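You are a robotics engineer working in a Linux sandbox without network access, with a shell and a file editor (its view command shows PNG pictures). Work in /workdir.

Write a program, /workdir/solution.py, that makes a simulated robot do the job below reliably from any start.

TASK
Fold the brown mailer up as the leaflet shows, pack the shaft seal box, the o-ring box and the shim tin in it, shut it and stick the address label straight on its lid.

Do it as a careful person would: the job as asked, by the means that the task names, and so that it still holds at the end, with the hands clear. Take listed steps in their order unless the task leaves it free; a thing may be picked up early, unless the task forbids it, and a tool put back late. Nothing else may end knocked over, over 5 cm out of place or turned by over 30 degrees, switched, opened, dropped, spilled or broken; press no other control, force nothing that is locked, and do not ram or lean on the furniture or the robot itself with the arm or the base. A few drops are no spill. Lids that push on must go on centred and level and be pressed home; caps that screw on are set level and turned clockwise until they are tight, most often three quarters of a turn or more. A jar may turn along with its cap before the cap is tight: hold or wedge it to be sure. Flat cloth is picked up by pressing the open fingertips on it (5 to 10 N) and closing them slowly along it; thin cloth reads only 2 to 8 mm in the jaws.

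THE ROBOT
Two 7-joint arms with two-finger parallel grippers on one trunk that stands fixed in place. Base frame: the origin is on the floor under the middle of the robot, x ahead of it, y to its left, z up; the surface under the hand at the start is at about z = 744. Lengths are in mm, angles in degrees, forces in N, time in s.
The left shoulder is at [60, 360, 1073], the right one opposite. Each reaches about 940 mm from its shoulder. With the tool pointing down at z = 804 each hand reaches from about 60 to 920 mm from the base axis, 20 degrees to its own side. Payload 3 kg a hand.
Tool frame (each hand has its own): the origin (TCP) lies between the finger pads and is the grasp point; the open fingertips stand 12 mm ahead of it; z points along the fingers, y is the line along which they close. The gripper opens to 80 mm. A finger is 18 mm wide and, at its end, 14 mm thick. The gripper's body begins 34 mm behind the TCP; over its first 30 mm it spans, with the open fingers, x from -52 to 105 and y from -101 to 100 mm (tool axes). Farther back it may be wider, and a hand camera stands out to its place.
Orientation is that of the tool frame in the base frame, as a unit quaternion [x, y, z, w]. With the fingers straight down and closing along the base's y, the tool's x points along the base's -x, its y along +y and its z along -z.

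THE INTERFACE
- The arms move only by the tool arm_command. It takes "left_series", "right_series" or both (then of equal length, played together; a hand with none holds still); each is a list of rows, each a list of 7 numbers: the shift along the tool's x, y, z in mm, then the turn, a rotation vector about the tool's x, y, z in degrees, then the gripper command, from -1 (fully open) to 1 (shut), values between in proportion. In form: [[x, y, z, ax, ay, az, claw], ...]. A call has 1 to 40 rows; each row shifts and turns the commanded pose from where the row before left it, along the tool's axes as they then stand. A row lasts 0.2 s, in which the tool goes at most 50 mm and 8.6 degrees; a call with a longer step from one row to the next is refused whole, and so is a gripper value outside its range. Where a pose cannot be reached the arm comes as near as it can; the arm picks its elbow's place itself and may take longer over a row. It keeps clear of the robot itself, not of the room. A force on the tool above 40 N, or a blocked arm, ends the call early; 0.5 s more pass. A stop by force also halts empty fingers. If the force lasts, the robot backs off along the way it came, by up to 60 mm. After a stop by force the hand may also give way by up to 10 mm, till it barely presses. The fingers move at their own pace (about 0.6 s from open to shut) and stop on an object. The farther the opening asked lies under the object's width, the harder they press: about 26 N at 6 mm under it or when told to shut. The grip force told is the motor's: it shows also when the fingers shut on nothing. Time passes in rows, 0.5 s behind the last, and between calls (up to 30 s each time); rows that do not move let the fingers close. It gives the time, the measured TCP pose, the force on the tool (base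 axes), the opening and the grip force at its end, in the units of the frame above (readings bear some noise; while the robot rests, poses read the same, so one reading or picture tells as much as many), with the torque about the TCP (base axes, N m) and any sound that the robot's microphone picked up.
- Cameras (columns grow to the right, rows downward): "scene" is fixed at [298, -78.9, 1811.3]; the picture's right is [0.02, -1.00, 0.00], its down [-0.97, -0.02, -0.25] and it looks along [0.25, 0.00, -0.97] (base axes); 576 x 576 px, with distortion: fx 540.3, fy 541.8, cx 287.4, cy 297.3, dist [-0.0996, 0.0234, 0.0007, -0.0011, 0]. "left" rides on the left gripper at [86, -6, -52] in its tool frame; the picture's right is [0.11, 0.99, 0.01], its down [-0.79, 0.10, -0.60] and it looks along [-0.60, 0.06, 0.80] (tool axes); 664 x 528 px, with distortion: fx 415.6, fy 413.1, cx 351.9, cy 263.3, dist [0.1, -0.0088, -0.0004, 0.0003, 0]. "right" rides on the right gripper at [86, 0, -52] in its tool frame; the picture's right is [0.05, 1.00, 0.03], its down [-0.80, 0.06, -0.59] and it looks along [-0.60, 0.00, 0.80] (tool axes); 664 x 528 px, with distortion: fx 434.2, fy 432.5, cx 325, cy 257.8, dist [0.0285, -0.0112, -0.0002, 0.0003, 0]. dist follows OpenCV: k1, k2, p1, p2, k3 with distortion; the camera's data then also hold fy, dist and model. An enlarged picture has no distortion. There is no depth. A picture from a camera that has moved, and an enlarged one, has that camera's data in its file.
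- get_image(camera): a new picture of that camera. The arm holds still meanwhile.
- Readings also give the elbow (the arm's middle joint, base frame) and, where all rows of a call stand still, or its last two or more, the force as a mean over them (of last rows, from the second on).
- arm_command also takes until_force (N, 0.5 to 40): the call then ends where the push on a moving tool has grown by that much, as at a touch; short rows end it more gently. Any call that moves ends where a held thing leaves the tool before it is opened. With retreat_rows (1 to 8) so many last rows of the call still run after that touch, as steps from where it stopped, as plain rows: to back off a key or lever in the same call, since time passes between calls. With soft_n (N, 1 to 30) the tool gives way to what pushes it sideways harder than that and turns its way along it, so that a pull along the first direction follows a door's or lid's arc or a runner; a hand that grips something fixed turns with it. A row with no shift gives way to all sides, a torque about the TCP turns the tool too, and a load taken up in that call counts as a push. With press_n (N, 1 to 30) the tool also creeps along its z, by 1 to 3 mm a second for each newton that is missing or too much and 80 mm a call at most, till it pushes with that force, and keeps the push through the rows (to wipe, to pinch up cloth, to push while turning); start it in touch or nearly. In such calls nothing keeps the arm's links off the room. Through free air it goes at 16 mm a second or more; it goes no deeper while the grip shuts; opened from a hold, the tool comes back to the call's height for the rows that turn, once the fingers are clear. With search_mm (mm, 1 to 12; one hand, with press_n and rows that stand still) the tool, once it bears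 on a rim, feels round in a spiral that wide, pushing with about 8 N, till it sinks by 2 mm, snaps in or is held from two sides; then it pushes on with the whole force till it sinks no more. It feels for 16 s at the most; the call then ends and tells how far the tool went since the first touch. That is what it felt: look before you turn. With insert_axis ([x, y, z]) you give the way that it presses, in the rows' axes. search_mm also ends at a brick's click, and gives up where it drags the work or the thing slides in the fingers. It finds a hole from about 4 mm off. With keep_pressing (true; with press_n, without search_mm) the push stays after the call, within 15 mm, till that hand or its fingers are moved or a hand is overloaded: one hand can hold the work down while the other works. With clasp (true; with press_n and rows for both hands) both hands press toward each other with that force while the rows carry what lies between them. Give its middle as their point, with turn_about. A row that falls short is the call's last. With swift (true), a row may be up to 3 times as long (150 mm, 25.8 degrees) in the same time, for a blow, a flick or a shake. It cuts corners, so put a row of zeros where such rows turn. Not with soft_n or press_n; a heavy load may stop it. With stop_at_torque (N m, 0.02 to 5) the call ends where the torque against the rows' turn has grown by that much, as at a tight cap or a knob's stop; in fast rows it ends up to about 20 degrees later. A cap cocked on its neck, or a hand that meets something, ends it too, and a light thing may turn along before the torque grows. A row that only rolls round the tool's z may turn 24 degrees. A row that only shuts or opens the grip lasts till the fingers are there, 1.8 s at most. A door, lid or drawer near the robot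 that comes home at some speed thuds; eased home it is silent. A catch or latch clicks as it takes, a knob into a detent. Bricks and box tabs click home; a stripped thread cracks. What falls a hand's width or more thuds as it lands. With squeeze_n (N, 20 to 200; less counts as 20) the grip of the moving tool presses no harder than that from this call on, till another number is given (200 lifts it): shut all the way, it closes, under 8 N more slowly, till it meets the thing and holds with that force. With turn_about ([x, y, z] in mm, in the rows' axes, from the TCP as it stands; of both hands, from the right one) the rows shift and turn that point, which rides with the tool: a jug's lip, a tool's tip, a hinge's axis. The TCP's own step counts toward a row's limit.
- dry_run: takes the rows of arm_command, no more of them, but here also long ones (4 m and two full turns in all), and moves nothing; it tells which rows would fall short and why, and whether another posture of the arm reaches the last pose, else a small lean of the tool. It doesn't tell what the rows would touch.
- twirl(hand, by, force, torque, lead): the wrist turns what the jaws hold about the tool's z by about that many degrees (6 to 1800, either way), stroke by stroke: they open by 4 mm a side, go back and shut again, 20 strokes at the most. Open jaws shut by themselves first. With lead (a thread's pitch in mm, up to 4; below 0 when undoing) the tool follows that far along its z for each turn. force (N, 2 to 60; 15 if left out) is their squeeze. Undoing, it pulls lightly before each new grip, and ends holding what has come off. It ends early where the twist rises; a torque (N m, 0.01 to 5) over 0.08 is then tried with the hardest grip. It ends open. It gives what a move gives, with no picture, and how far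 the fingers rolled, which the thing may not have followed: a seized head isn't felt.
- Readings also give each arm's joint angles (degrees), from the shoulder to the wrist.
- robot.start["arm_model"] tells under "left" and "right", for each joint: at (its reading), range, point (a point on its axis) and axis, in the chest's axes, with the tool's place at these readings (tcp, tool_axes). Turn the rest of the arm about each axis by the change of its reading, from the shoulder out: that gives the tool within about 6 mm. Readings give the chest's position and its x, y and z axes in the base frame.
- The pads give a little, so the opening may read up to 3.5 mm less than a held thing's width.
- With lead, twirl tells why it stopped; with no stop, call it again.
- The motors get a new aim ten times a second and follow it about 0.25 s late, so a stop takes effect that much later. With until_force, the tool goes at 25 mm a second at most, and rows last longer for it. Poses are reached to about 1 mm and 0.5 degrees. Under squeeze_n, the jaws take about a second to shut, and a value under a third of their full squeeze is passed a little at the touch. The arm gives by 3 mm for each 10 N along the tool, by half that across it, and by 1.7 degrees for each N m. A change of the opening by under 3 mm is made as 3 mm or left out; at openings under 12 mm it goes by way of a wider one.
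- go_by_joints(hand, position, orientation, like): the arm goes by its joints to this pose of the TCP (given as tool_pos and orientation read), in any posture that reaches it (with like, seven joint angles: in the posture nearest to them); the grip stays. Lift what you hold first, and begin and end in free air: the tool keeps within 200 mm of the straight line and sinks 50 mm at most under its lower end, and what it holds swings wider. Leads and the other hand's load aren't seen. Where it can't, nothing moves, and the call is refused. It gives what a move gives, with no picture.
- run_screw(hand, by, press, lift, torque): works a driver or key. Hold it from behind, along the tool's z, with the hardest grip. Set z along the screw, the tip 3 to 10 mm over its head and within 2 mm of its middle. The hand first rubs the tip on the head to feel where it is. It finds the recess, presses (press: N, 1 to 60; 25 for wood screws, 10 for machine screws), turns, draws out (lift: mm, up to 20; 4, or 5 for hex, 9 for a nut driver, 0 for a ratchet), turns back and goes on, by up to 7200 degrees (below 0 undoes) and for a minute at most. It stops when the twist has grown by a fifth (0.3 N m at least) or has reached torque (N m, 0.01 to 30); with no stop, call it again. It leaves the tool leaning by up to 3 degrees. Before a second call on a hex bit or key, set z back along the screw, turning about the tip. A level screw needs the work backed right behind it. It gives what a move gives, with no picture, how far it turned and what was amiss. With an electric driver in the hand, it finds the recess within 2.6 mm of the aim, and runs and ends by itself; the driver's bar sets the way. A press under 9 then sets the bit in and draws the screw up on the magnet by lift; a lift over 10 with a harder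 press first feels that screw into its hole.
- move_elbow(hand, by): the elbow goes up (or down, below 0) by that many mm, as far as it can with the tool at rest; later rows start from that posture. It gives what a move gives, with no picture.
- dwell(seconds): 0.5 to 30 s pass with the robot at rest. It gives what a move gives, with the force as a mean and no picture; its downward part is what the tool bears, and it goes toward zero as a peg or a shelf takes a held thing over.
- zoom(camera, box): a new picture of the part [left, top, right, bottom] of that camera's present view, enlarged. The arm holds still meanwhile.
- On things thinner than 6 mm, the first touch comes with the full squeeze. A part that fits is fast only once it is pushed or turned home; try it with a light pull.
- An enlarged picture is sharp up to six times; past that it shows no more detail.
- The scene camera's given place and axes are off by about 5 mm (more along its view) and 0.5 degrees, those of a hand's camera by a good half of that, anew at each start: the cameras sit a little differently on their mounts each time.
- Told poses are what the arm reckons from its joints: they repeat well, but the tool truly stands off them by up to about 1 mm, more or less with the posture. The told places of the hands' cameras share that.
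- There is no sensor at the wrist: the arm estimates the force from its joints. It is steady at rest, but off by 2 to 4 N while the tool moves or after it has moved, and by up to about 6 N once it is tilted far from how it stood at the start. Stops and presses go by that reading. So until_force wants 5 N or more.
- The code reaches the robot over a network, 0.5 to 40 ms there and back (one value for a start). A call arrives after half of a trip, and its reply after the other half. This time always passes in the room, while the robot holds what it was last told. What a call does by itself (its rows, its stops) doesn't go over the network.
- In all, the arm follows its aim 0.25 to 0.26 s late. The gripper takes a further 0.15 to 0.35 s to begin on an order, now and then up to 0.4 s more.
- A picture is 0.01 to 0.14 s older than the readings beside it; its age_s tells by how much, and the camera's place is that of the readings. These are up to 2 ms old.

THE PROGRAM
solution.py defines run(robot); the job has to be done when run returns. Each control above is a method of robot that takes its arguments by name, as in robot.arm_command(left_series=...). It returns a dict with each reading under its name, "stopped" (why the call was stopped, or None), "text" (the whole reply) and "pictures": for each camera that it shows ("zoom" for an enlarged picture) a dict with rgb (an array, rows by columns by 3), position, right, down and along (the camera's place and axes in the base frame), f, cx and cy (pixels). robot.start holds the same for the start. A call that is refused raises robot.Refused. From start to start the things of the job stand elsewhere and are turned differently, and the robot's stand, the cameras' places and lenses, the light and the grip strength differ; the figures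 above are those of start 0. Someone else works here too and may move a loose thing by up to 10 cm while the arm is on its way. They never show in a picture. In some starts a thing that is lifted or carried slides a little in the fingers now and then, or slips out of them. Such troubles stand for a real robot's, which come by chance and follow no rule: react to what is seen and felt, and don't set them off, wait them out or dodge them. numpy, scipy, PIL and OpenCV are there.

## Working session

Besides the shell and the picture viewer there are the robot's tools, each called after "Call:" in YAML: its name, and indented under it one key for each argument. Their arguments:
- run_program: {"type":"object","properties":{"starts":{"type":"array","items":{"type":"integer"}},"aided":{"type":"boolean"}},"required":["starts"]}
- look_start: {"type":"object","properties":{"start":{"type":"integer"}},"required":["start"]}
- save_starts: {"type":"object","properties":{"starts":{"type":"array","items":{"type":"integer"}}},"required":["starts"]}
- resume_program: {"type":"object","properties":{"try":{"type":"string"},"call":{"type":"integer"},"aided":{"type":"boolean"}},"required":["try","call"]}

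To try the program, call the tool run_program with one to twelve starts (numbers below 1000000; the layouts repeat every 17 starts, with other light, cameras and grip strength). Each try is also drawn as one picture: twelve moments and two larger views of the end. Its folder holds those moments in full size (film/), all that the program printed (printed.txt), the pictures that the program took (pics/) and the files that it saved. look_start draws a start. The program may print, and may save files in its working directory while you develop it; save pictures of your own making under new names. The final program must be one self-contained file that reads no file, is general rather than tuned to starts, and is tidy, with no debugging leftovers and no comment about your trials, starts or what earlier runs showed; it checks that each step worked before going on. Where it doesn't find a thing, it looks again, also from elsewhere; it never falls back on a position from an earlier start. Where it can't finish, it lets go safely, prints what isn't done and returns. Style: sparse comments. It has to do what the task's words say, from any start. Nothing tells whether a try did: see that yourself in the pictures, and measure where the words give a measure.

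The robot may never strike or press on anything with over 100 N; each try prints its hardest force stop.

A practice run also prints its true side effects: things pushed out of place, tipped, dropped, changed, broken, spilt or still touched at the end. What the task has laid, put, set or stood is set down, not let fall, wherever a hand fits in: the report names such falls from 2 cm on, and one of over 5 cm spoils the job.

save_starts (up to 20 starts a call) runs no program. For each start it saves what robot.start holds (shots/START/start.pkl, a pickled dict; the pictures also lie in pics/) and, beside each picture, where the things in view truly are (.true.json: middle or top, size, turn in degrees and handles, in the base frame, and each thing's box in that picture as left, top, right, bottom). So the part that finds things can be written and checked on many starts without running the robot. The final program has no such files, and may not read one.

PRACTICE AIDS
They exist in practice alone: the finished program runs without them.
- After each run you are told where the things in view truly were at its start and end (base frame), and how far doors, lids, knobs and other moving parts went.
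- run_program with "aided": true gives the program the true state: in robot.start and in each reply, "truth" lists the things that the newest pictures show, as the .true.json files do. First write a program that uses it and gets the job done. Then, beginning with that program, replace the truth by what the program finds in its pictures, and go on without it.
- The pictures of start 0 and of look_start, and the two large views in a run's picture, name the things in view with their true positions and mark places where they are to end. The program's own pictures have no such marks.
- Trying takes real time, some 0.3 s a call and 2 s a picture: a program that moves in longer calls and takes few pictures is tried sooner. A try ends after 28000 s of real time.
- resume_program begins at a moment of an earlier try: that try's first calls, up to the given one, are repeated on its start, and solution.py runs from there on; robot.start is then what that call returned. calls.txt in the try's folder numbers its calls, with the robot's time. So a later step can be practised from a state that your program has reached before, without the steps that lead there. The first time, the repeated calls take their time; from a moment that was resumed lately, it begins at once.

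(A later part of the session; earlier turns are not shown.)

```bash
cd /workdir && wc -l src/* dev/*.py && cat src/a_geom.py src/b_arms.py
```

```text
   194 src/a_geom.py
   229 src/b_arms.py
   220 src/c_vision.py
   304 src/d_scripts.py
   406 src/e_bench.py
   274 src/f_job.py
     9 dev/build.py
    29 dev/dbg.py
    24 dev/e1.py
    22 dev/e10.py
    19 dev/e11.py
    22 dev/e12.py
    27 dev/e13.py
    25 dev/e14_label.py
    25 dev/e15_label.py
    25 dev/e2.py
    27 dev/e3.py
    29 dev/e4.py
    49 dev/e5.py
    40 dev/e6.py
    32 dev/e7.py
    21 dev/e8.py
    23 dev/e9.py
    91 dev/f1.py
    88 dev/f2.py
    83 dev/f3.py
    18 dev/fake.py
   119 dev/hook.py
    99 dev/lib0.py
    55 dev/lib1.py
   142 dev/model.py
    16 dev/mont.py
    36 dev/rect.py
    13 dev/vis0.py
    15 dev/vt.py
  2850 total
"""Folds a roll-end mailer from its flat blank, packs three parts in it, shuts it and labels it.

Lengths are in mm and angles in degrees; poses are 4 x 4 matrices. The mailer's frame lies in the
middle of its floor panel, with x to its right, y toward the lid's hinge and z up.
"""
import cv2
import numpy as np
from scipy.spatial.transform import Rotation

HANDS = ("left", "right")
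OTHER = {"left": "right", "right": "left"}
OUTWARD = {"left": 1, "right": -1}
X, Y, Z = np.eye(3)


class Trouble(Exception):
    """A step went wrong; it may be tried again."""


class Stuck(Exception):
    """The job cannot go on."""


# ---------------------------------------------------------------- geometry

def unit(v):
    v = np.asarray(v, float)
    return v / np.linalg.norm(v, axis=-1, keepdims=True)


def cs(angle):
    return np.cos(np.radians(angle)), np.sin(np.radians(angle))


def wrap(angle, period=360):
    return (angle + period / 2) % period - period / 2


def rot(axis, angle):
    x, y, z = unit(axis)
    c, s = cs(angle)
    K = np.array([[0, -z, y], [z, 0, -x], [-y, x, 0]])
    return np.eye(3) + s * K + (1 - c) * K @ K


def pose(p=(0, 0, 0), R=np.eye(3)):
    T = np.eye(4)
    T[:3, :3], T[:3, 3] = R, p
    return T


def level(x, y, z, yaw):
    return pose((x, y, z), rot(Z, yaw))


def yaw_of(T):
    return np.degrees(np.arctan2(T[1, 0], T[0, 0]))


def hinge(point, axis, angle):
    R = rot(axis, angle)
    return pose(point - R @ point, R)


def inv(T):
    return pose(-T[:3, :3].T @ T[:3, 3], T[:3, :3].T)


def apply(T, points):
    return np.asarray(points, float) @ T[:3, :3].T + T[:3, 3]


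def shift(T, x=0, y=0, z=0):
    return pose((x, y, z)) @ T


def up(T, by):
    return shift(T, z=by)


def back(T, by):
    return T @ pose(-by * Z)


def step(A, B):
    D = inv(A) @ B
    return D[:3, 3], Rotation.from_matrix(D[:3, :3]).as_rotvec(degrees=True)


def nudge(six):
    return pose(six[:3], Rotation.from_rotvec(six[3:], degrees=True).as_matrix())


def arc(f, a, b, pitch=8):
    return [f(v) for v in np.linspace(a, b, 1 + max(1, int(np.ceil(abs(b - a) / pitch))))[1:]]


def aimed(z, x):
    z = unit(z)
    x = unit(x - z * np.dot(x, z))
    return np.column_stack([x, np.cross(z, x), z])


def hand(point, camera=(0, -1), lean=(0, 0), at=(0, 0, 12)):
    """The pose that puts the tool's point `at` on `point`, fingers down, the wrist leaning toward `lean`."""
    R = aimed(-Z, np.array([*camera, 0.0]))
    if np.any(lean):
        R = rot((-lean[1], lean[0], 0), np.hypot(*lean)) @ R
    return pose(point - R @ at, R)


class Slab:
    """A convex outline in the xy plane, extruded from z = low to high."""

    def __init__(self, outline, low, high, pitch=6):
        P = np.array(outline, float)
        P = P[cv2.convexHull(P.astype(np.float32), returnPoints=False).ravel()]
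        foot, top = (np.c_[P, np.full(len(P), z)] for z in (low, high))
        sides = unit(np.cross(np.roll(top, -1, 0) - top, Z))
        self.corners = np.vstack([foot, top])
        self.normals = np.vstack([sides, Z, -Z])
        self.offsets = (self.corners @ self.normals.T).max(0)
        samples = []
        for i, side in enumerate(sides):
            j = (i + 1) % len(P)
            for a, b, face in ((top[i], top[j], Z), (foot[i], foot[j], -Z), (foot[i], top[i], sides[i - 1])):
                n = int(np.linalg.norm(b - a) / pitch + 0.3)
                samples += [(a + (b - a) * (k + 0.5) / n, side, face) for k in range(n)]
        self.edge, self.side, self.face = np.array(samples).transpose(1, 0, 2)

    def distance(self, points):
        return (points @ self.normals.T - self.offsets).max(-1)

    def hides(self, eye, points):
        """Which of the points lie behind the slab, as seen from the eye."""
        rate = (points - eye) @ self.normals.T + 1e-9
        t = (self.offsets - self.normals @ eye) / rate
        enter = np.where(rate < 0, t, 0).max(-1).clip(0)
        return enter < np.where(rate > 0, t, 1).min(-1).clip(max=1)


def block(length, width, low, high, pitch=3):
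    return Slab([(a * length / 2, b * width / 2) for a in (-1, 1) for b in (-1, 1)], low, high, pitch)


def disc(diameter, low, high):
    return Slab(np.transpose(cs(np.arange(0, 360, 10))) * diameter / 2, low, high, 3)


# ---------------------------------------------------------------- the mailer

def mailer_panels():
    """name: (parent, a point of the crease, the way from the crease into the panel, slab)"""
    def both(*half):
        return [(s * x, y) for x, y in half for s in (1, -1)]

    panels = {
        "floor": (None, (0, 0), (0, 1), both((93, -59), (93, 59))),
        "front": ("floor", (0, -59), (0, -1), both((90, -121.5), (90, -59))),
        "back": ("floor", (0, 59), (0, 1), both((90, 59), (90, 122))),
        "lid": ("back", (0, 122), (0, 1), both((82.3, 122), (82.3, 236.4))),
        "tuck": ("lid", (0, 236.4), (0, 1),
                 both((77, 236.4), (77, 271), (75.3, 279), (70.6, 286.2), (63.4, 291), (55, 292.6))),
    }
    ear = [(89.7, 62), (140, 62), (143.7, 66), (143.7, 104), (119, 117.5), (89.7, 119.5)]
    wing = [(82.3, 124.5), (90, 125.6), (100, 130), (109, 136.5), (118, 146), (126, 156.5), (135.3, 172),
            (135.3, 210.5), (82.3, 229.7)]
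    for s in (1, -1):
        for name, parent, outline in (
                ("front ear", "front", [(x, -y) for x, y in ear]),
                ("back ear", "back", ear),
                ("wing", "lid", wing),
                ("side", "floor", [(93, -60.3), (156.2, -60.3), (156.2, 60.3), (93, 60.3)]),
                ("rim", ("side", s), [(156.2, -56.4), (162.8, -56), (162.8, 56), (156.2, 56.4)]),
                ("liner", ("rim", s), [(162.8, -56), (222.8, -53), (222.8, 53), (162.8, 56)])):
            panels[name, s] = (parent, (s * outline[0][0], 0), (s, 0), [(s * x, y) for x, y in outline])
    return {name: (parent, np.r_[point, 0.0], np.cross(np.r_[way, 0], Z), Slab(outline, -1.5, 1.5))
            for name, (parent, point, way, outline) in panels.items()}


PANELS = mailer_panels()


def panel_frames(M, folds):
    frames = {None: M}
    for name, (parent, point, axis, _) in PANELS.items():
        angle = folds.get(name)
        frames[name] = frames[parent] @ hinge(point, axis, angle) if angle else frames[parent]
    return frames


def mailer_body(M, folds):
    frames = panel_frames(M, folds)
    return [(panel[3], frames[name]) for name, panel in PANELS.items()]


# ---------------------------------------------------------------- the arms

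HAND_BALLS = np.array([(0, y, -56, 22) for y in np.linspace(-81, 81, 7)]
                      + [(0, y, -76, 29) for y in np.linspace(-72, 72, 5)]
                      + [(97, -5, -62, 22), (97, 5, -62, 22), (60, 0, -84, 14), (-38, 0, -64, 21), (0, 0, -135, 48)])
FINGER_BALLS = np.array([(0, s * y, z, r) for s in (1, -1) for y, z, r in ((8, 3, 9), (10, -10, 11), (12, -25, 13))])


def hand_balls(tools, gap):
    balls = np.vstack([FINGER_BALLS + np.sign(FINGER_BALLS) * [0, gap / 2, 0, 0], HAND_BALLS])
    centres = balls[:, :3] @ tools[:, :3, :3].transpose(0, 2, 1) + tools[:, None, :3, 3]
    return np.dstack([centres, np.tile(balls[:, 3], (len(tools), 1))])


def clearance(balls, body):
    """For each set of balls (x, y, z, radius), its distance from a list of placed slabs."""
    least = np.full(len(balls), 999.0)
    for slab, T in body:
        least = np.minimum(least, (slab.distance(apply(inv(T), balls[..., :3])) - balls[..., 3]).min(1))
    return least


def apart(a, b):
    squares = ((a[..., :3] ** 2).sum(-1)[:, :, None] + (b[..., :3] ** 2).sum(-1)[:, None]
               - 2 * a[..., :3] @ b[..., :3].transpose(0, 2, 1))
    return (np.sqrt(squares.clip(0)) - a[:, :, None, 3] - b[:, None, :, 3]).min((1, 2))


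class Chain:
    """One arm's kinematics, for many postures at once."""

    EASY = np.array([0, 15, 25, 130, -20, 40, 0.0])
    PULL = np.array([0.5, 0.2, 0.5, 0.1, 0.6, 0.1, 0.05])

    def __init__(self, start, name):
        model = start["arm_model"][name]
        chest = pose(start["chest position"], Rotation.from_matrix(np.transpose(start["chest axes"])).as_matrix())
        self.zero = np.array(model["at"])
        self.low, self.high = np.transpose(model["range"])
        self.points, self.axes = apply(chest, model["point"]), unit(model["axis"]) @ chest[:3, :3].T
        self.tool = chest @ pose(model["tcp"], Rotation.from_matrix(np.transpose(model["tool_axes"])).as_matrix())

    def forward(self, q):
        turns = Rotation.from_rotvec(((q - self.zero)[..., None] * self.axes).reshape(-1, 3), degrees=True)
        turns = turns.as_matrix().reshape(-1, 7, 3, 3)
        T, points, axes = np.tile(np.eye(4), (len(q), 1, 1)), [], []
        for j in range(7):
            points.append(T[:, :3, :3] @ self.points[j] + T[:, :3, 3])
            axes.append(T[:, :3, :3] @ self.axes[j])
            T[:, :3, :3] = T[:, :3, :3] @ turns[:, j]
            T[:, :3, 3] = points[j] - T[:, :3, :3] @ self.points[j]
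        return T @ self.tool, np.stack(points, 1), np.stack(axes, 1)

    def solve(self, goals, q=None, rounds=45):
        """Joint angles for the poses, and by how much they miss. Many rounds also ease the posture."""
        goals = np.asarray(goals)
        q = np.tile(self.EASY if q is None else q, (len(goals), 1))
        for left in range(rounds, 0, -1):
            T, points, axes = self.forward(q)
            twist = Rotation.from_matrix(goals[:, :3, :3] @ T[:, :3, :3].transpose(0, 2, 1)).as_rotvec()
            error = np.c_[(goals[:, :3, 3] - T[:, :3, 3]) / 300, twist][..., None]
            Jt = np.dstack([np.cross(axes, T[:, None, :3, 3] - points) / 300, axes])
            J = Jt.transpose(0, 2, 1)
            ease = self.PULL * (self.EASY - q) + 4 * (q.clip(self.low + 15, self.high - 15) - q)
            ease = np.radians(ease)[..., None] * 0.2 * (left > 6)
            change = np.degrees(ease + Jt @ np.linalg.solve(J @ Jt + 1e-3 * np.eye(6), error - J @ ease))[..., 0]
            q = (q + change * 20 / np.abs(change).max(1, keepdims=True).clip(20)).clip(self.low, self.high)
        return q, 300 * np.linalg.norm(error, axis=(1, 2))

    def follow(self, q, path):
        angles, misses = [], []
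        for T in path:
            (q,), (miss,) = self.solve([T], q, 3)
            angles.append(q)
            misses.append(miss)
        return np.array(angles), np.array(misses)

    def slack(self, q):
        return np.minimum(q - self.low, self.high - q).min(-1)

    def balls(self, q, gap, tools=None):
        T, P, A = self.forward(q)
        T = T if tools is None else np.asarray(tools)
        z = T[:, :3, 2]
        forearm = A[:, 4] * np.sign((A[:, 4] * (P[:, 4] - P[:, 3])).sum(1, keepdims=True))
        links = ((P[:, 0] - 200 * Z, P[:, 0], 70, 3), (P[:, 1], P[:, 2], 66, 5), (P[:, 3], P[:, 3], 68, 1),
                 (P[:, 4] - 384 * forearm, P[:, 4], 60, 8), (P[:, 4] - 30 * A[:, 5], P[:, 4] + 30 * A[:, 5], 60, 2),
                 (T[:, :3, 3] - 242 * z, T[:, :3, 3] - 162 * z, 50, 3))
        arm = [np.dstack([np.linspace(a, b, n, axis=1), np.full((len(q), n), r)]) for a, b, r, n in links]
        return np.concatenate([hand_balls(T, gap)] + arm, 1)


class Arms:
    """Moves the hands along poses, clear of each other and of the hard things in `fixtures`."""

    def __init__(self, robot):
        self.robot, self.reading = robot, robot.start
        self.chain = {h: Chain(robot.start, h) for h in HANDS}
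        self.aim = {h: self.at(h) for h in HANDS}
        self.gap = {h: min(self.width(h), 80) for h in HANDS}
        self.fixtures = {"stand": (block(330, 1000, -60, 0, 50), pose(self.chain["left"].points[0] * Z - 333 * Z))}
        self.table = 760
        self.heard = ""

    def at(self, h):
        return pose(self.reading[h + "_tool_pos"], Rotation.from_quat(self.reading[h + "_orientation"]).as_matrix())

    def joints(self, h):
        return np.array(self.reading[h + "_joint angles"], float)

    def width(self, h):
        return self.reading[h + "_grip_width"]

    def balls(self, h):
        return self.chain[h].balls(self.joints(h)[None], self.width(h), [self.at(h)])

    def sweep(self, paths):
        """Each arm's balls along the paths, and the room left at each step."""
        balls = {h: self.balls(h) for h in HANDS}
        for h, path in paths.items():
            balls[h] = self.chain[h].balls(self.chain[h].follow(self.joints(h), path)[0], self.gap[h], path)
        room = apart(*balls.values())
        for h in paths:
            room = np.minimum(room, clearance(balls[h], self.fixtures.values()))
        return balls, room

    def split(self, ways, mm, deg):
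        """Cuts ways of equal length into rows, the hands keeping time."""
        paths = {h: [self.aim[h]] for h in ways}
        count = len(next(iter(ways.values())))
        for i, (far, wide) in enumerate(zip(np.broadcast_to(mm, count), np.broadcast_to(deg, count))):
            steps = {h: np.concatenate(step(paths[h][-1], ways[h][i])) for h in ways}
            n = int(1 + max(max(np.linalg.norm(d[:3]) / far, np.linalg.norm(d[3:]) / wide) for d in steps.values()))
            for h, path in paths.items():
                path += [path[-1] @ nudge(steps[h] * (k + 1) / n) for k in range(n)]
        return {h: path[1:] for h, path in paths.items()}

    def move(self, ways, mm=45, deg=8, gap=None, rest=0, **options):
        if gap is not None:
            self.gap.update({h: float(np.clip(gap, 0, 80)) for h in ways})
        paths = self.split(ways, mm, deg)
        balls, room = self.sweep({h: [self.aim[h]] + path for h, path in paths.items()})
        if room.min() < min(-12, room[0] - 4):
            raise Trouble("an arm has no room to move")
        low = np.min([(balls[h][..., 2] - balls[h][..., 3]).min(1) for h in paths], 0) - self.table
        tight = (np.minimum(room[1:], room[:-1]) < 35) | (low[1:] < 12)
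        paths = self.split(paths, np.where(tight, 16, 49), np.where(tight, 4.1, 8.5))
        paths = {h: path + path[-1:] * rest for h, path in paths.items()}
        while any(paths.values()):
            batch = {h: path[:40] for h, path in paths.items()}
            done = self.play(batch, options)
            paths = {h: path[done:] for h, path in paths.items()}

    def play(self, paths, options):
        """Sends one call and tells how many of its rows are done."""
        series = {}
        for h, path in paths.items():
            series[h + "_series"] = [np.r_[np.concatenate(step(A, B)), 1 - self.gap[h] / 40].tolist()
                                     for A, B in zip([self.aim[h]] + path, path)]
        self.note(self.robot.arm_command(**series, **options))
        stopped = self.reading["stopped"] or ""
        for h, path in paths.items():
            if not stopped:
                self.aim[h] = self.at(h) if h + " hand out of reach" in self.reading["text"] else path[-1]
        h, path = next(iter(paths.items()))
        if "left the tool" in stopped:
            return 1 + int(np.argmin([np.abs(np.concatenate(step(self.aim[h], T))).sum() for T in path]))
        if stopped:
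            raise Trouble("the arm was stopped: " + stopped)
        if any(np.abs(np.concatenate(step(self.aim[h], path[-1]))).max() > 5 for h, path in paths.items()):
            raise Trouble("a pose was out of reach")
        return len(path)

    def note(self, reading):
        self.reading = reading
        self.heard += reading.get("heard") or ""
        if reading["stopped"]:
            self.aim = {h: self.at(h) for h in HANDS}

    def go(self, h, way=None, **how):
        way = self.aim[h] if way is None else way
        self.move({h: np.reshape(way, (-1, 4, 4))}, **how)

    def choose(self, h, ways, gap, body):
        """The first way that is in reach and clear of the body, else the least bad."""
        faults = []
        for way in ways:
            path = [self.aim[h]] + self.split({h: way}, 25, 8)[h]
            q, miss = self.chain[h].follow(self.joints(h), path)
            balls = self.chain[h].balls(q, gap, path)
            room = np.minimum(apart(balls, self.balls(OTHER[h])), clearance(balls, [*self.fixtures.values(), *body]))
            count = 4 * np.arange(len(room))
            wanted = np.minimum(25, np.minimum(room[0] + count, room[-1] + count[::-1]) - 5)
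            faults.append(max((wanted - room).max(), miss.max() - 5))
            if faults[-1] <= 0:
                break
        return ways[int(np.argmin(faults))]

    def relax(self, h, body):
        """Brings the arm into an easy posture without moving the hand."""
        T, now = self.aim[h], self.joints(h)
        (easy,), (miss,) = self.chain[h].solve([T])
        if miss > 2 or np.abs(easy - now).max() < 18:
            return
        balls = self.chain[h].balls(np.linspace(now, easy, 15), self.gap[h])
        room = np.minimum(apart(balls, self.balls(OTHER[h])), clearance(balls, [*self.fixtures.values(), *body]))
        if room.min() < 20 or (balls[..., 2] - balls[..., 3]).min() < self.table + 25:
            return
        try:
            self.note(self.robot.go_by_joints(hand=h, position=T[:3, 3].tolist(), like=easy.tolist(),
                                              orientation=Rotation.from_matrix(T[:3, :3]).as_quat().tolist()))
        except self.robot.Refused:
            return
        if self.reading["stopped"]:
            raise Trouble("the arm was stopped: " + self.reading["stopped"])

    def strain(self, tools, gaps):
        """How awkward each set of hand poses is (0 is easy, 20 is hardly possible), and the arms' balls."""
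        cost, balls = 0, {}
        for h, poses in tools.items():
            q, miss = self.chain[h].solve(poses, rounds=30)
            balls[h] = self.chain[h].balls(q, gaps[h], poses)
            cost += ((16 - self.chain[h].slack(q)).clip(0) / 4) ** 2 + 10 * (miss - 1).clip(0, 10)
            cost += ((30 - clearance(balls[h], self.fixtures.values())).clip(0) / 6) ** 2
        if len(balls) > 1:
            cost += ((20 - apart(*balls.values())).clip(0) / 6) ** 2
        return cost, np.concatenate(list(balls.values()), 1)
```

```bash
cd /workdir && cat src/c_vision.py src/d_scripts.py
```

```text
# ---------------------------------------------------------------- vision

def brownness(rgb):
    red, green = np.log(rgb[..., 0] / rgb[..., 1]), np.log(rgb[..., 1] / rgb[..., 2])
    return np.clip(np.minimum(red + green, 3 * np.minimum(red, green) + 0.15) / 0.52, 0, 1)


def without_print(image):
    return cv2.morphologyEx(np.clip(image, 0, 1), cv2.MORPH_CLOSE, np.ones((13, 13)))


def purpleness(rgb):
    red, green, blue = np.log(rgb + 0.04).transpose(2, 0, 1)
    return without_print(np.minimum(red + blue - 2 * green, 2 * (red - green)) / 0.55 - 0.1)


def greenness(rgb):
    red, green, blue = np.log(rgb + 0.04).transpose(2, 0, 1)
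    return without_print(np.minimum(green - red, 2 * (green - blue)) / 0.5 - 0.1)


def paleness(rgb):
    return np.clip(rgb[..., 0], 0, 1.6)


def tinness(rgb):
    """High on the tin's cream top, low on its blue rim."""
    return 3 * np.clip(np.log(rgb[..., 0] / rgb[..., 2]), -0.2, 0.08) + 0.55 * np.clip(rgb[..., 2], 0.6, 1.1)


class View:
    """An undistorted picture, its colours given as multiples of the table's."""

    def __init__(self, camera, picture, mount, balls):
        self.camera, self.balls = camera, balls
        axes = np.column_stack([picture[k] for k in ("right", "down", "along")])
        self.told = pose(picture["position"], Rotation.from_matrix(axes).as_matrix())
        self.C = self.told @ nudge(mount)
        self.f = np.array([picture["f"], picture.get("fy", picture["f"])])
        self.centre = np.array([picture["cx"], picture["cy"]])
        rgb = np.asarray(picture["rgb"], np.float32) + 4
        self.size = np.array(rgb.shape[1::-1])
        if picture.get("dist") is not None:
            K = np.array([[self.f[0], 0, self.centre[0]], [0, self.f[1], self.centre[1]], [0, 0, 1]])
            maps = cv2.initUndistortRectifyMap(K, np.array(picture["dist"]), None, K, rgb.shape[1::-1], cv2.CV_32F)
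            rgb = cv2.remap(rgb, *maps, cv2.INTER_LINEAR, borderMode=cv2.BORDER_REPLICATE)
        self.rgb = cv2.GaussianBlur(rgb, (0, 0), 0.6)

    def usual_colour(self, points):
        seen = points[self.sees(points)]
        return np.median(self.sample(self.rgb, seen) if len(seen) > 30 else self.rgb.reshape(-1, 3), 0)

    def project(self, points):
        P = apply(inv(self.C), points)
        return P[..., :2] / np.maximum(P[..., 2:], 1) * self.f + self.centre

    def sample(self, image, points):
        uv = self.project(points).astype(np.float32)
        out = cv2.remap(image, uv.reshape(len(uv), -1, 2), None, cv2.INTER_LINEAR, borderMode=cv2.BORDER_REPLICATE)
        return out.reshape(uv.shape[:-1] + image.shape[2:])

    def sees(self, points):
        """Which points lie in the picture and are not hidden by the robot."""
        uv = self.project(points)
        rays = unit(points - self.C[:3, 3])
        balls = self.balls[:, :3] - self.C[:3, 3]
        tangent = (balls ** 2).sum(1) - (self.balls[:, 3] + 3) ** 2
        hidden = rays @ balls[tangent > 0].T > np.sqrt(tangent[tangent > 0])
        return ((uv > 8) & (uv < self.size - 9)).all(-1) & ~hidden.any(-1)

    def plan(self, frame, xs, ys):
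        """The picture laid on a plane, indexed by x and y, and where it is seen."""
        grid = apply(frame, np.stack(np.meshgrid(xs, ys, [0], indexing="ij"), -1)[:, :, 0])
        return self.sample(self.rgb, grid), self.sees(grid)

    def contour(self, body):
        """Points on each slab's outline in this view: the slab's number, the point, the way out."""
        eye, rows = self.C[:3, 3], []
        for k, (slab, T) in enumerate(body):
            sight = apply(inv(T), eye) - slab.edge
            on = (sight * slab.side).sum(1) * (sight * slab.face).sum(1) < 0
            out = unit(np.cross(np.cross(slab.side[on], slab.face[on]), sight[on]))
            out *= np.sign((out * (slab.side + slab.face)[on]).sum(1))[:, None]
            rows.append((np.full(on.sum(), k), apply(T, slab.edge[on]), out @ T[:3, :3].T))
        index, points, out = map(np.concatenate, zip(*rows))
        seen = self.sees(points)
        return index[seen], points[seen], out[seen]

    def covered(self, body, points, through=False):
        """Which points lie behind the body; with `through`, also those in front of it."""
        eye = self.C[:3, 3]
        if through:
            points = eye + 5 * (points - eye)
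        hidden = np.zeros(points.shape[:-1], bool)
        for slab, T in body:
            hidden |= slab.hides(apply(inv(T), eye), apply(inv(T), points))
        return hidden

    def edges(self, body, image, reach, behind=()):
        """How far outside the body's outline the image steps down, point by point."""
        index, points, out = self.contour(body)
        free = ~self.covered(body, points + 0.3 * out, True) & ~self.covered(body, points + 4 * out, True)
        free &= ~self.covered(behind, points)
        index, points, out = index[free], points[free], out[free]
        pixel = np.linalg.norm(points - self.C[:3, 3], axis=1) / self.f[0]
        if not len(points):
            return index, points, out, pixel, pixel, pixel
        n = int(min(reach / np.median(pixel), 60)) + 4
        offsets = np.arange(-n, n + 1) * pixel[:, None]
        profile = self.sample(image, points[:, None] + offsets[..., None] * out[:, None])
        drop = (profile[:, :-4] + profile[:, 1:-3] - profile[:, 3:-1] - profile[:, 4:]) / 2
        best = 1 + (drop * (1 - 0.4 * np.abs(np.linspace(-1, 1, 2 * n - 3))))[:, 1:-1].argmax(1)
        a, b, c = (drop[np.arange(len(best)), best + i] for i in (-1, 0, 1))
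        found = best + 2 - n + np.clip((c - a) / np.maximum(4 * b - 2 * a - 2 * c, 1e-6), -1, 1)
        return index, points, out, found * pixel, b, pixel


def fit(views, colour, build, guess, spread, reaches=(12, 6, 3, 2), behind=(), mounts=None):
    """Moves the body build(x) onto its outline in the views.

    Gives x, the share of the outline that was found where it should be, and the outline's seen points.
    With mounts(x), the cameras' own offsets are fitted too.
    """
    guess, spread = np.array(guess, float), np.array(spread, float)
    images = [colour(view.rgb) for view in views]

    def cameras(x):
        return [view.told @ nudge(mounts(x)[view.camera]) if mounts else view.C for view in views]

    def residuals(x):
        frames = np.array([T for _, T in build(x)])
        return np.concatenate([np.einsum("ni,nij,nj->n", plane @ inv(C), frames[index], local)
                               for C, (index, local, plane) in zip(cameras(x), marks)])

    x = guess.copy()
    for reach in reaches:
        body, marks, strength, noise = build(x), [], [], []
        inverse = np.array([inv(T) for _, T in body])
        for view, image, view.C in zip(views, images, cameras(x)):
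            index, points, out, offset, drop, pixel = view.edges(body, image, reach, behind)
            local = np.einsum("nij,nj->ni", inverse[index], np.c_[points, np.ones(len(points))])
            marks.append((index, local, np.c_[out, -(out * points).sum(1) - offset] @ view.C))
            strength.append(np.clip((drop - 0.1) / 0.2, 0, 1))
            noise.append(0.5 + 0.5 * pixel)
        strength, noise = np.concatenate(strength), np.concatenate(noise)
        if len(noise) < 12:
            return guess, 0.0, 0
        r = residuals(x)
        J = np.transpose([(residuals(x + 0.01 * e) - r) / 0.01 for e in np.eye(len(x))])
        change = np.zeros(len(x))
        for scale in (reach, reach / 2, reach / 4, reach / 4):
            w = strength / (2 * noise) ** 2 / (1 + ((r + J @ change) / np.maximum(scale, noise)) ** 2) ** 2
            change = np.linalg.solve(J.T * w @ J + np.diag(spread ** -2), (guess - x) / spread ** 2 - J.T * w @ r)
        x += change
    return x, np.mean((strength > 0.3) & (np.abs(r + J @ change) < 1 + noise)), len(noise)


def search(view, colour, body, around, span, yaws, mm, margin, count=1):
    """The likeliest level poses of a body within `span` of a point, with their scores, best first."""
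    xs, ys = (np.arange(-v, v, mm) for v in span)
    rgb, seen = view.plan(pose(around), xs, ys)
    image = np.where(seen, colour(rgb) - 0.5, 0).astype(np.float32)
    eye, scores = view.C[:3, 3] - around, []
    for yaw in yaws:
        shadows = [apply(level(0, 0, 0, yaw) @ T, slab.corners) - eye for slab, T in body]
        shadows = [(eye - P * eye[2] / P[:, 2:])[:, [1, 0]] / mm for P in shadows]
        n = int(np.abs(np.vstack(shadows)).max() + margin / mm) + 2
        mask = np.ones((2 * n + 1, 2 * n + 1), np.uint8)
        for P in shadows:
            cv2.fillConvexPoly(mask, cv2.convexHull(np.round(8 * (P + n)).astype(np.int32)), 0, shift=3)
        inside = cv2.dilate(mask, None) == 0
        ring = (mask > 0) & (cv2.distanceTransform(mask, cv2.DIST_L2, 3) <= margin / mm)
        scores.append(cv2.filter2D(image, -1, inside / inside.sum() - ring / ring.sum(),
                                   borderType=cv2.BORDER_CONSTANT))
    best, which, found = np.max(scores, 0), np.argmax(scores, 0), []
    for _ in range(count):
        i, j = np.unravel_index(best.argmax(), best.shape)
        found.append((float(best[i, j]), np.r_[around + [xs[i], ys[j], 0], yaws[which[i, j]]]))
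        cv2.circle(best, (int(j), int(i)), int(30 / mm), -1, -1)
    return found


def find_table(view, z):
    """The table's frame, on its front edge with x pointing inward, and how deep it is free."""
    xs, ys, lines = np.arange(190, 1050, 2), np.arange(-350, 560, 8), []
    for yaw in np.arange(-25, 25.1, 0.5):
        rgb, seen = view.plan(level(0, 0, z, yaw), xs, ys)
        seen &= np.subtract.outer(xs * cs(yaw)[0], ys * cs(yaw)[1]) > 190
        shade = np.log(rgb) @ [[0.33, 2, 1], [0.33, -2, 1], [0.33, 0, -2]]
        rise = np.clip(shade[3:] - shade[:-3], -0.08, 0.08) * (seen[3:] & seen[:-3])[..., None]
        front = np.linalg.norm(rise[:, ys > -150].mean(1), axis=1) * (xs[3:] < 520)
        lines.append((front.max(), yaw, front, rise))
    top, yaw, front, rise = max(lines, key=lambda line: line[0])
    near = np.flatnonzero((front > 0.6 * top) & (np.abs(xs[3:] - xs[3 + front.argmax()]) < 25))
    edge = xs[near[-1]]
    rear = cv2.dilate(np.linalg.norm(cv2.blur(rise, (5, 1)), axis=2), np.ones((3, 1)))
    rear = cv2.erode(rear, np.ones((1, 28)), borderValue=0).max(1) * (xs[3:] > edge + 300)
    return level(0, 0, z, yaw) @ pose(edge * X), xs[np.argmax(rear > 0.5 * rear.max())] - edge


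def scan(views, M, folds, name, angles):
    """The angle at which one fold, with all that hangs on it, best explains the pictures."""
    moving = [name]
    for other, panel in PANELS.items():
        if panel[0] in moving:
            moving.append(other)
    scores = np.zeros(len(angles))
    for i, angle in enumerate(angles):
        body = mailer_body(M, {**folds, name: angle})
        for view in views:
            _, points, out = view.contour([part for part, other in zip(body, PANELS) if other in moving])
            if len(points):
                rgb = view.sample(view.rgb, points[:, None] + np.arange(-4.5, 4, 1.5)[:, None] * out[:, None])
                contrast = np.abs(np.log(rgb[:, 2:] / rgb[:, :-2])).max((1, 2))
                shown = ~view.covered(body, points + 0.5 * out)
                scores[i] += (shown * (np.clip(contrast / 0.25, 0, 1) - 0.5)).sum()
                scores[i] -= (brownness(rgb[:, :2]).max(1) < 0.4).sum()
    return float(angles[np.argmax(scores - 0.05 * np.abs(angles - folds[name]))])


# ---------------------------------------------------------------- manoeuvres
# A script lists the moves of two hands in the mailer's frame, with the worker on the right and the
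# holder on the left. For the other side it is mirrored.

WORKER, HOLDER = range(2)
LOOK = (None, None, {})


def work(way=None, **how):
    return WORKER, way, how


def hold(way=None, **how):
    return HOLDER, way, how


def wall_axes(end, angle):
    """Of the front (-1) or back (1) wall: its foot, the way up it, and its inner normal."""
    c, s = cs(angle)
    return 59.0 * end * Y, np.array([0, end * c, s]), np.array([0, -end * s, c])


def lid_frame(lid, wall=88):
    return pose(59 * Y, rot(X, wall)) @ pose(63 * Y, rot(X, lid))


def tuck_frame(lid, tuck, wall=88):
    return lid_frame(lid, wall) @ pose(114.4 * Y, rot(X, tuck))


def front_grip(angle, x=-60, lean=20):
    foot, rise, _ = wall_axes(-1, angle)
    return pose(foot + x * X + 49 * rise, aimed(-rise, np.sign(x) * X) @ rot(Y, -lean))


SIDE_GRIP = hand((-89.7, -33, 40), lean=(0, -20))


def press_down(T):
    return [hold([up(T, 60), up(T, 12)]), hold(up(T, -7), mm=5)]


def front_script(over):
    """Scoops the front wall up where it overhangs the table, pinches it and creases it."""
    def scoop(y, z, lean=26):
        return hand((55, y, z), (1, 0), (0, -lean), (0, 40, 12))

    def lift(angle):
        c, s = np.multiply(cs(angle), np.interp(angle, [20, 45], [56, 49]))
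        return scoop(-59 - c, s, np.interp(angle, [40, 80], [26, 10]))

    def pinch(angle, gap=0):
        return front_grip(angle, 55, np.interp(angle, [68, 90], [10, 0])) @ pose(-max(0, gap / 2 - 1.5) * Y)

    press = hand((-15, 80, 1.5), (-1, 0), (-18, -0.5), (9, 54, 12))
    rest = 0.6 * over
    return [hold(up(press, 90), gap=80, far=True), work(scoop(-140, 80), gap=80, far=True), LOOK,
            *press_down(press),
            work([scoop(-138, 60), scoop(-138, -10), scoop(-121, -10)], mm=15),
            work([scoop(-116, -9), lift(20)], mm=5), work(arc(lift, 20, 72)),
            *[work(pinch(68, gap), gap=gap) for gap in (80, 60, 40, 20)], work(pinch(68), gap=0, rest=4),
            hold([up(press, 110), hand((-230, 0, 150), (-1, 0))]),
            work(arc(pinch, 68, over), rest=32), work(arc(pinch, over, rest)), work(gap=44, rest=4),
            work(back(pinch(rest), 70), mm=15)]


def back_lift_script(front):
    """Tips the blank up by its front wall, gets a finger under the lid and lifts it."""
    def lift(angle, clear=0):
        s, c = cs(np.interp(angle, [20, 80], [70, 90]))
        reach = 162 + clear - np.interp(angle, [20, 60], [8, 13])
        lean = np.interp(angle, [4, 35, 90], [32, 14, 0]), np.interp(angle, [20, 80], [4, 15])
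        return hand(59 * Y + rot(X, angle) @ [106, reach, -1.5], (c, -s), lean @ np.array([[s, c], [c, -s]]),
                    (0, -40, 12))

    press = hand((-15, -10, 1.5))
    return [work(up(lift(4, 22), 110), gap=80, far=True), hold(arc(front_grip, front, front - 18), deg=4),
            work([lift(4, 22), lift(4)], mm=20), hold(arc(front_grip, front - 18, front - 4), deg=3),
            hold(gap=50, rest=4), hold(back(front_grip(front - 4), 60), mm=15, free=True),
            hold([up(hand((-60, -30, 0), (-1, -1)), 130), up(press, 120)], gap=80), *press_down(press),
            work(arc(lift, 4, 95, 6), rest=10),
            work(arc(lift, 95, 40, 6) + [lift(40, 24), up(lift(40, 24), 70)]), hold(up(press, 110))]


def back_over_script(angle, over):
    """Lays the back wall over the floor and presses its crease."""
    def point(angle, reach, off=0):
        return 59 * Y + rot(X, angle) @ [45, reach, -off]

    def push(angle, reach=218):
        return hand(point(angle, reach), (1, 0), (10, np.interp(angle, [90, 148], [0, 32])), (0, -40, 12))

    def root(angle, reach=56, off=1.5, lean=25):
        return hand(point(angle, reach, off), (1, 0), (5, lean), (0, 14, 12))

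    def ease(angle):
        return root(angle, 215, lean=np.interp(angle, [80, 125], [10, 32]))

    press, low = hand((-190, 0, 1.5), (-1, 0)), angle - 8
    return [hold(up(press, 100), gap=80, far=True), work(up(push(low + 2, 245), 70), gap=80, far=True), LOOK,
            *press_down(press), work([push(low + 2, 245), push(low - 1, 232), push(low)]),
            work(arc(push, low, 148, 5)), work(root(143, 140, lean=32), mm=15), work(gap=0),
            work([root(133, 64, 3, 30), root(133)], mm=15), work(arc(root, 133, over, 2), rest=40),
            work(arc(root, over, 133, 5) + [root(133, 64, 3, 30), root(130, 140, lean=32), ease(125)], mm=15),
            work(arc(ease, 125, 80) + [up(ease(80), 50)]), hold(up(press, 100))]


def lid_back_script(lid):
    def push(angle):
        return hand(apply(lid_frame(angle), (55, 145, 1.5)), lean=(5, 0), at=(-9, 0, 12))

    return [work(up(push(lid + 13), 55), gap=20, far=True), work(push(lid + 13)),
            work(arc(push, lid + 13, -35), rest=8), work(arc(push, -35, 5) + [hand((200, -20, 210))])]


def ear_script(end, wall):
    foot, rise, inward = wall_axes(end, wall)

    def push(angle, off=0):
        c, s = cs(angle)
        if end < 0:
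            R = hand((0, 0, 0), lean=(5, -np.interp(angle, [0, 90], [90 - wall, 0])))[:3, :3]
        else:
            camera = np.array(cs(-np.interp(angle, [0, 75, 150], [0, 90, 100])))
            lean = np.interp(angle, [0, 50, 100, 150], [25, 20, 24, 28]) * camera
            R = hand((0, 0, 0), camera, lean + [np.interp(angle, [0, 40, 90, 150], [0, 8, 10, 13]), 0])[:3, :3]
        behind = s * X - c * inward
        clear = 1.5 + off + np.abs(behind @ R) @ [9, 7, 0]
        return pose(foot + 89.7 * X + 40 * (c * X + s * inward) + 36 * rise + clear * behind - R @ [0, 47, 12], R)

    return [work(shift(push(0, 32), 30, 0, 100), gap=80, far=True), work([shift(push(0, 32), 20), push(0, 28)]),
            work(arc(push, 0, 153, 10), mm=12, rest=12),
            work(arc(push, 150, 75, 12) + [shift(push(75), 20), shift(push(75), 50, 0, 80)])]


def side_script(front, foot):
    """Tips the mailer about x = foot, gets a finger under the side flap and raises it."""
    def scoop(x, z, lean=25):
        return hand((x, -10, z), lean=(lean, -np.interp(z, [10, 80], [0, 12])), at=(0, -40, 12))

    def lift(angle):
        c, s = np.multiply(cs(angle), np.interp(angle, [8, 45, 90], [121, 114, 110]))
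        return scoop(93 + c, s, np.interp(angle, [20, 90], [25, 15]))

    grip = front_grip(front)
    return [work(scoop(245, 110), gap=80, far=True), hold(hinge(foot * X, Y, -np.degrees(38 / (226 - foot))) @ grip),
            work([scoop(245, 10), scoop(216, 10)], mm=25), hold(up(grip, -4), mm=6, rest=1),
            work(arc(lift, 5, 100), rest=16), work(arc(lift, 100, 40) + [up(lift(40), 70)])]


def roll_script(side):
    """Stands the side up and rolls its liner in over the ears."""
    def touch(point, normal, lean):
        R = hand((0, 0, 0), lean=(lean, -16))[:3, :3]
        return pose(point + normal * (1.5 + 7 * abs(normal @ R[:, 1])) - R @ [0, 37, 12], R)

    def stand(angle):
        c, s = cs(angle)
        return touch(np.array([93 + 112 * c, -10, 112 * s]), np.array([s, 0, -c]), 10)

    def roll(angle):
        (c, s), (ch, sh) = cs(angle), cs(angle / 2)
        reach = np.interp(angle, [0, 90, 180], [42, 44, 40])
        return touch(np.array([93 - 6.6 * sh - reach * s, -10, 63.2 + 6.6 * ch + reach * c]), np.array([c, 0, s]),
                     np.interp(angle, [30, 130], [10, 0]))

    low = side - 8
    return [work(shift(stand(low), 15, 0, 70), gap=60, far=True), hold(up(front_grip(90), -4)),
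            work([shift(stand(low), 15)] + arc(stand, low, 90), rest=1), work(arc(roll, 0, 150, 10), rest=1),
            work([astride(60, x=68), astride(60, x=78)], mm=5, deg=5),
            work(astride(44, x=78), gap=44), work(astride(28, x=78), gap=28)]


def astride(gap, z=23.5, x=84.9):
    return hand((x + gap / 2, -20, z), lean=(0, -4))


LOCK_SCRIPT = [work(astride(10), gap=0, rest=4), work(astride(10, 15), mm=4, rest=2),
               work(astride(14, 15), gap=15, rest=4)]
UNLOCK_SCRIPT = [work(astride(12, 28)), work(gap=40), work(astride(12, 120))]


def tuck_script(lid, tuck, over):
    """Pinches the tuck flap and creases it while the lid swings back."""
    def pinch(angle):
        bend = np.interp(angle, [-115, -70, max(lid, -69)], [over, 92, tuck])
        T = tuck_frame(angle, bend, np.interp(angle, [lid - 20, lid], [86, 88]))
        return pose(apply(T, (45, 44, 0)), aimed(-T[:3, 1], X))

    start = max(lid, -69)
    return [work(back(pinch(start), 50), gap=44, far=True), work(pinch(start), mm=20), work(gap=0, rest=3),
            work(arc(pinch, start, -115), rest=35), work(arc(pinch, -115, -65)), work(gap=50, rest=3),
            work(back(pinch(-65), 60), mm=20)]


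def wing_script(lid, over):
    def push(angle):
        c, s = cs(angle)
        R = hand((0, 0, 0), lean=(np.interp(angle, [70, 160], [40, 15]), -14))[:3, :3]
        flank = np.interp(angle, [50, 80], [1, 0])
        reach = 41 + 12 * flank
        T = lid_frame(lid + np.interp(angle, [0, 20, 90, 160], [0, 5, 0, -8]))
        point = apply(T, (82.3 + reach * c + 1.5 * s, 62, reach * s - 1.5 * c))
        return pose(point + R @ (14 * flank * unit((0, -12, 42)) - [0, 14, 12]), R)

    return [work(shift(push(0), 40, 0, 110), gap=0, far=True), work(shift(push(0), 18)), work(push(0), mm=8),
            work(arc(push, 0, over, 10), rest=34),
            work(arc(push, over, 80, 12) + [shift(push(80), 25), shift(push(80), 60, 0, 60)])]


def on_lid(lid, along, lean, gap=80, x=25, wall=91, off=0):
    return hand(apply(lid_frame(lid, wall), (x, along, -1.5 - off)), (1, 0), (0, lean), (0, -gap / 2, 12))


def shut_script(lid):
    """Swings the lid over with a finger on it and a finger on the tuck flap, which so clears the front wall."""
    def push(angle):
        return on_lid(angle, 106, np.interp(angle, [-70, -25, 10], [30, 10, -10]), x=40, wall=88,
                      off=np.interp(angle, [-70, 0], [4, 0]))

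    def span(angle, tuck):
        across = apply(tuck_frame(angle, tuck, 91), (0, 31, -1.5)) - apply(lid_frame(angle, 91), (0, 80, -1.5))
        return np.degrees(np.arctan2(across[2], -across[1])), np.linalg.norm(across)

    def swing(start, end, tuck):
        return work(arc(lambda angle: on_lid(angle, 80, *span(angle, tuck)), start, end, 3),
                    gap=span(0, tuck)[1], mm=6, rest=1)

    lean, gap = np.add(span(68, 115), (10, 15))

    def press(angle):
        return on_lid(angle, 80, np.interp(angle, [68, 74, 90], [lean, 0, 3]), gap)

    low = min(lid, 0) - 2
    return [work(shift(push(low), 0, 20, 110), gap=80, far=True), work(shift(push(low), 0, 20, -2)),
            work(push(low), mm=8), work(arc(push, low, 6, 5), rest=2),
            work([on_lid(0, 100, 10), on_lid(0, 80, span(0, 78)[0])]),
            *[swing(0, 0, tuck) for tuck in (78, 95, 112, 130)],
            hold(SIDE_GRIP), hold(gap=30, rest=2),
            hold([back(SIDE_GRIP, 45), hand((-220, -90, 130), lean=(0, -10))], free=True),
            swing(0, 50, 130), swing(50, 50, 115), swing(50, 68, 115), work(press(68), gap=gap, mm=4, rest=1),
            work(arc(press, 68, 93, 2), rest=30), work(up(press(93), 40), mm=8), work(up(press(93), 110))]


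def label_hand(x, y, z, swivel=0):
    """Fingers leaning over from the front, the jaws closing across the label's faces."""
    T = hand((x, y, z), (1, 0), (0, -52))
    return T @ hinge(12 * Z, Y, -swivel)


def label_script(swivel):
    """Lands the label's far end on the lid, pins it there, lets go and presses it down along its length."""
    def lay(free):
        return label_hand(20, -33 + 0.29 * free, 64.5 + 0.71 * free, swivel)

    pin = hand((16, 24, 63.5), (-1, 1), (-30, 25), (9, 0, 12))
    loose = lay(21) @ pose(-5 * Y)
    script = [hold(back(pin, 150), gap=0, far=True), work(up(lay(71), 60), gap=0, far=True), LOOK,
              work([up(lay(71), 60), up(lay(71), 6)], mm=20), work([lay(68), lay(21)], mm=4, rest=1),
              hold([back(pin, 150), up(pin, 12)], mm=25), hold(up(pin, -4), mm=4, rest=2),
              work(loose, gap=12, rest=4), work(shift(loose, 0, -30), mm=3),
              work([shift(loose, 0, -60), hand((200, -90, 170), (1, 0), (20, -20))])]
    for y in (10, -5, -20, -34):
        dab = hand((20, y, 63.5), (-1, 1), (-10, 10), (9, 0, 12))
        script += [hold([up(pin, 10), up(dab, 10)], mm=15), hold(up(dab, -4), mm=4, rest=2)]
        pin = dab
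    return script + [hold(up(pin, 70))]


def mirrored(way, side):
    return np.diag([side, 1, 1, 1.0]) @ np.reshape(way, (-1, 4, 4)) @ np.diag([1, side, 1, 1.0])


def key_moments(script, side):
    """A few distinct moments of a script, each with the hands' poses and openings."""
    names = HANDS[::-side]
    poses, gaps, moments = {}, dict.fromkeys(HANDS, 0), []

    def alike(a, b):
        return a.keys() == b.keys() and all(
            np.linalg.norm(np.concatenate(step(a[h], b[h])) * [1, 1, 1, 3, 3, 3]) < 60 for h in a)

    for role, way, how in script:
        if role is not None:
            gaps[names[role]] = how.get("gap", gaps[names[role]])
        if way is not None:
            way = mirrored(way, side)
            for poses[names[role]] in [way[-1], *way]:
                if not any(alike(poses, other) for other, _ in moments):
                    moments.append((dict(poses), dict(gaps)))
    return moments


def cage_tip(corner, camera, play):
    """A shut fingertip on the table in an inner corner of the flat blank."""
    x, y = corner
    normals, offsets = ([(x, 0), (0.34 * x, 0.94)], (77, 243.9)) if y == 2 else ([(x, 0), (0, y)], (143.7, 60.3))
    bulk = np.abs(normals) @ ((9, 14) if camera[0] else (14, 9))
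    return hand(np.r_[np.linalg.solve(normals, bulk + offsets + play), -1.5], camera)


CAGES = [pair[::order] for x in (1, -1) for pair in (((x, -1), (-x, 1)), ((x, -1), (-x, 2))) for order in (1, -1)]
```

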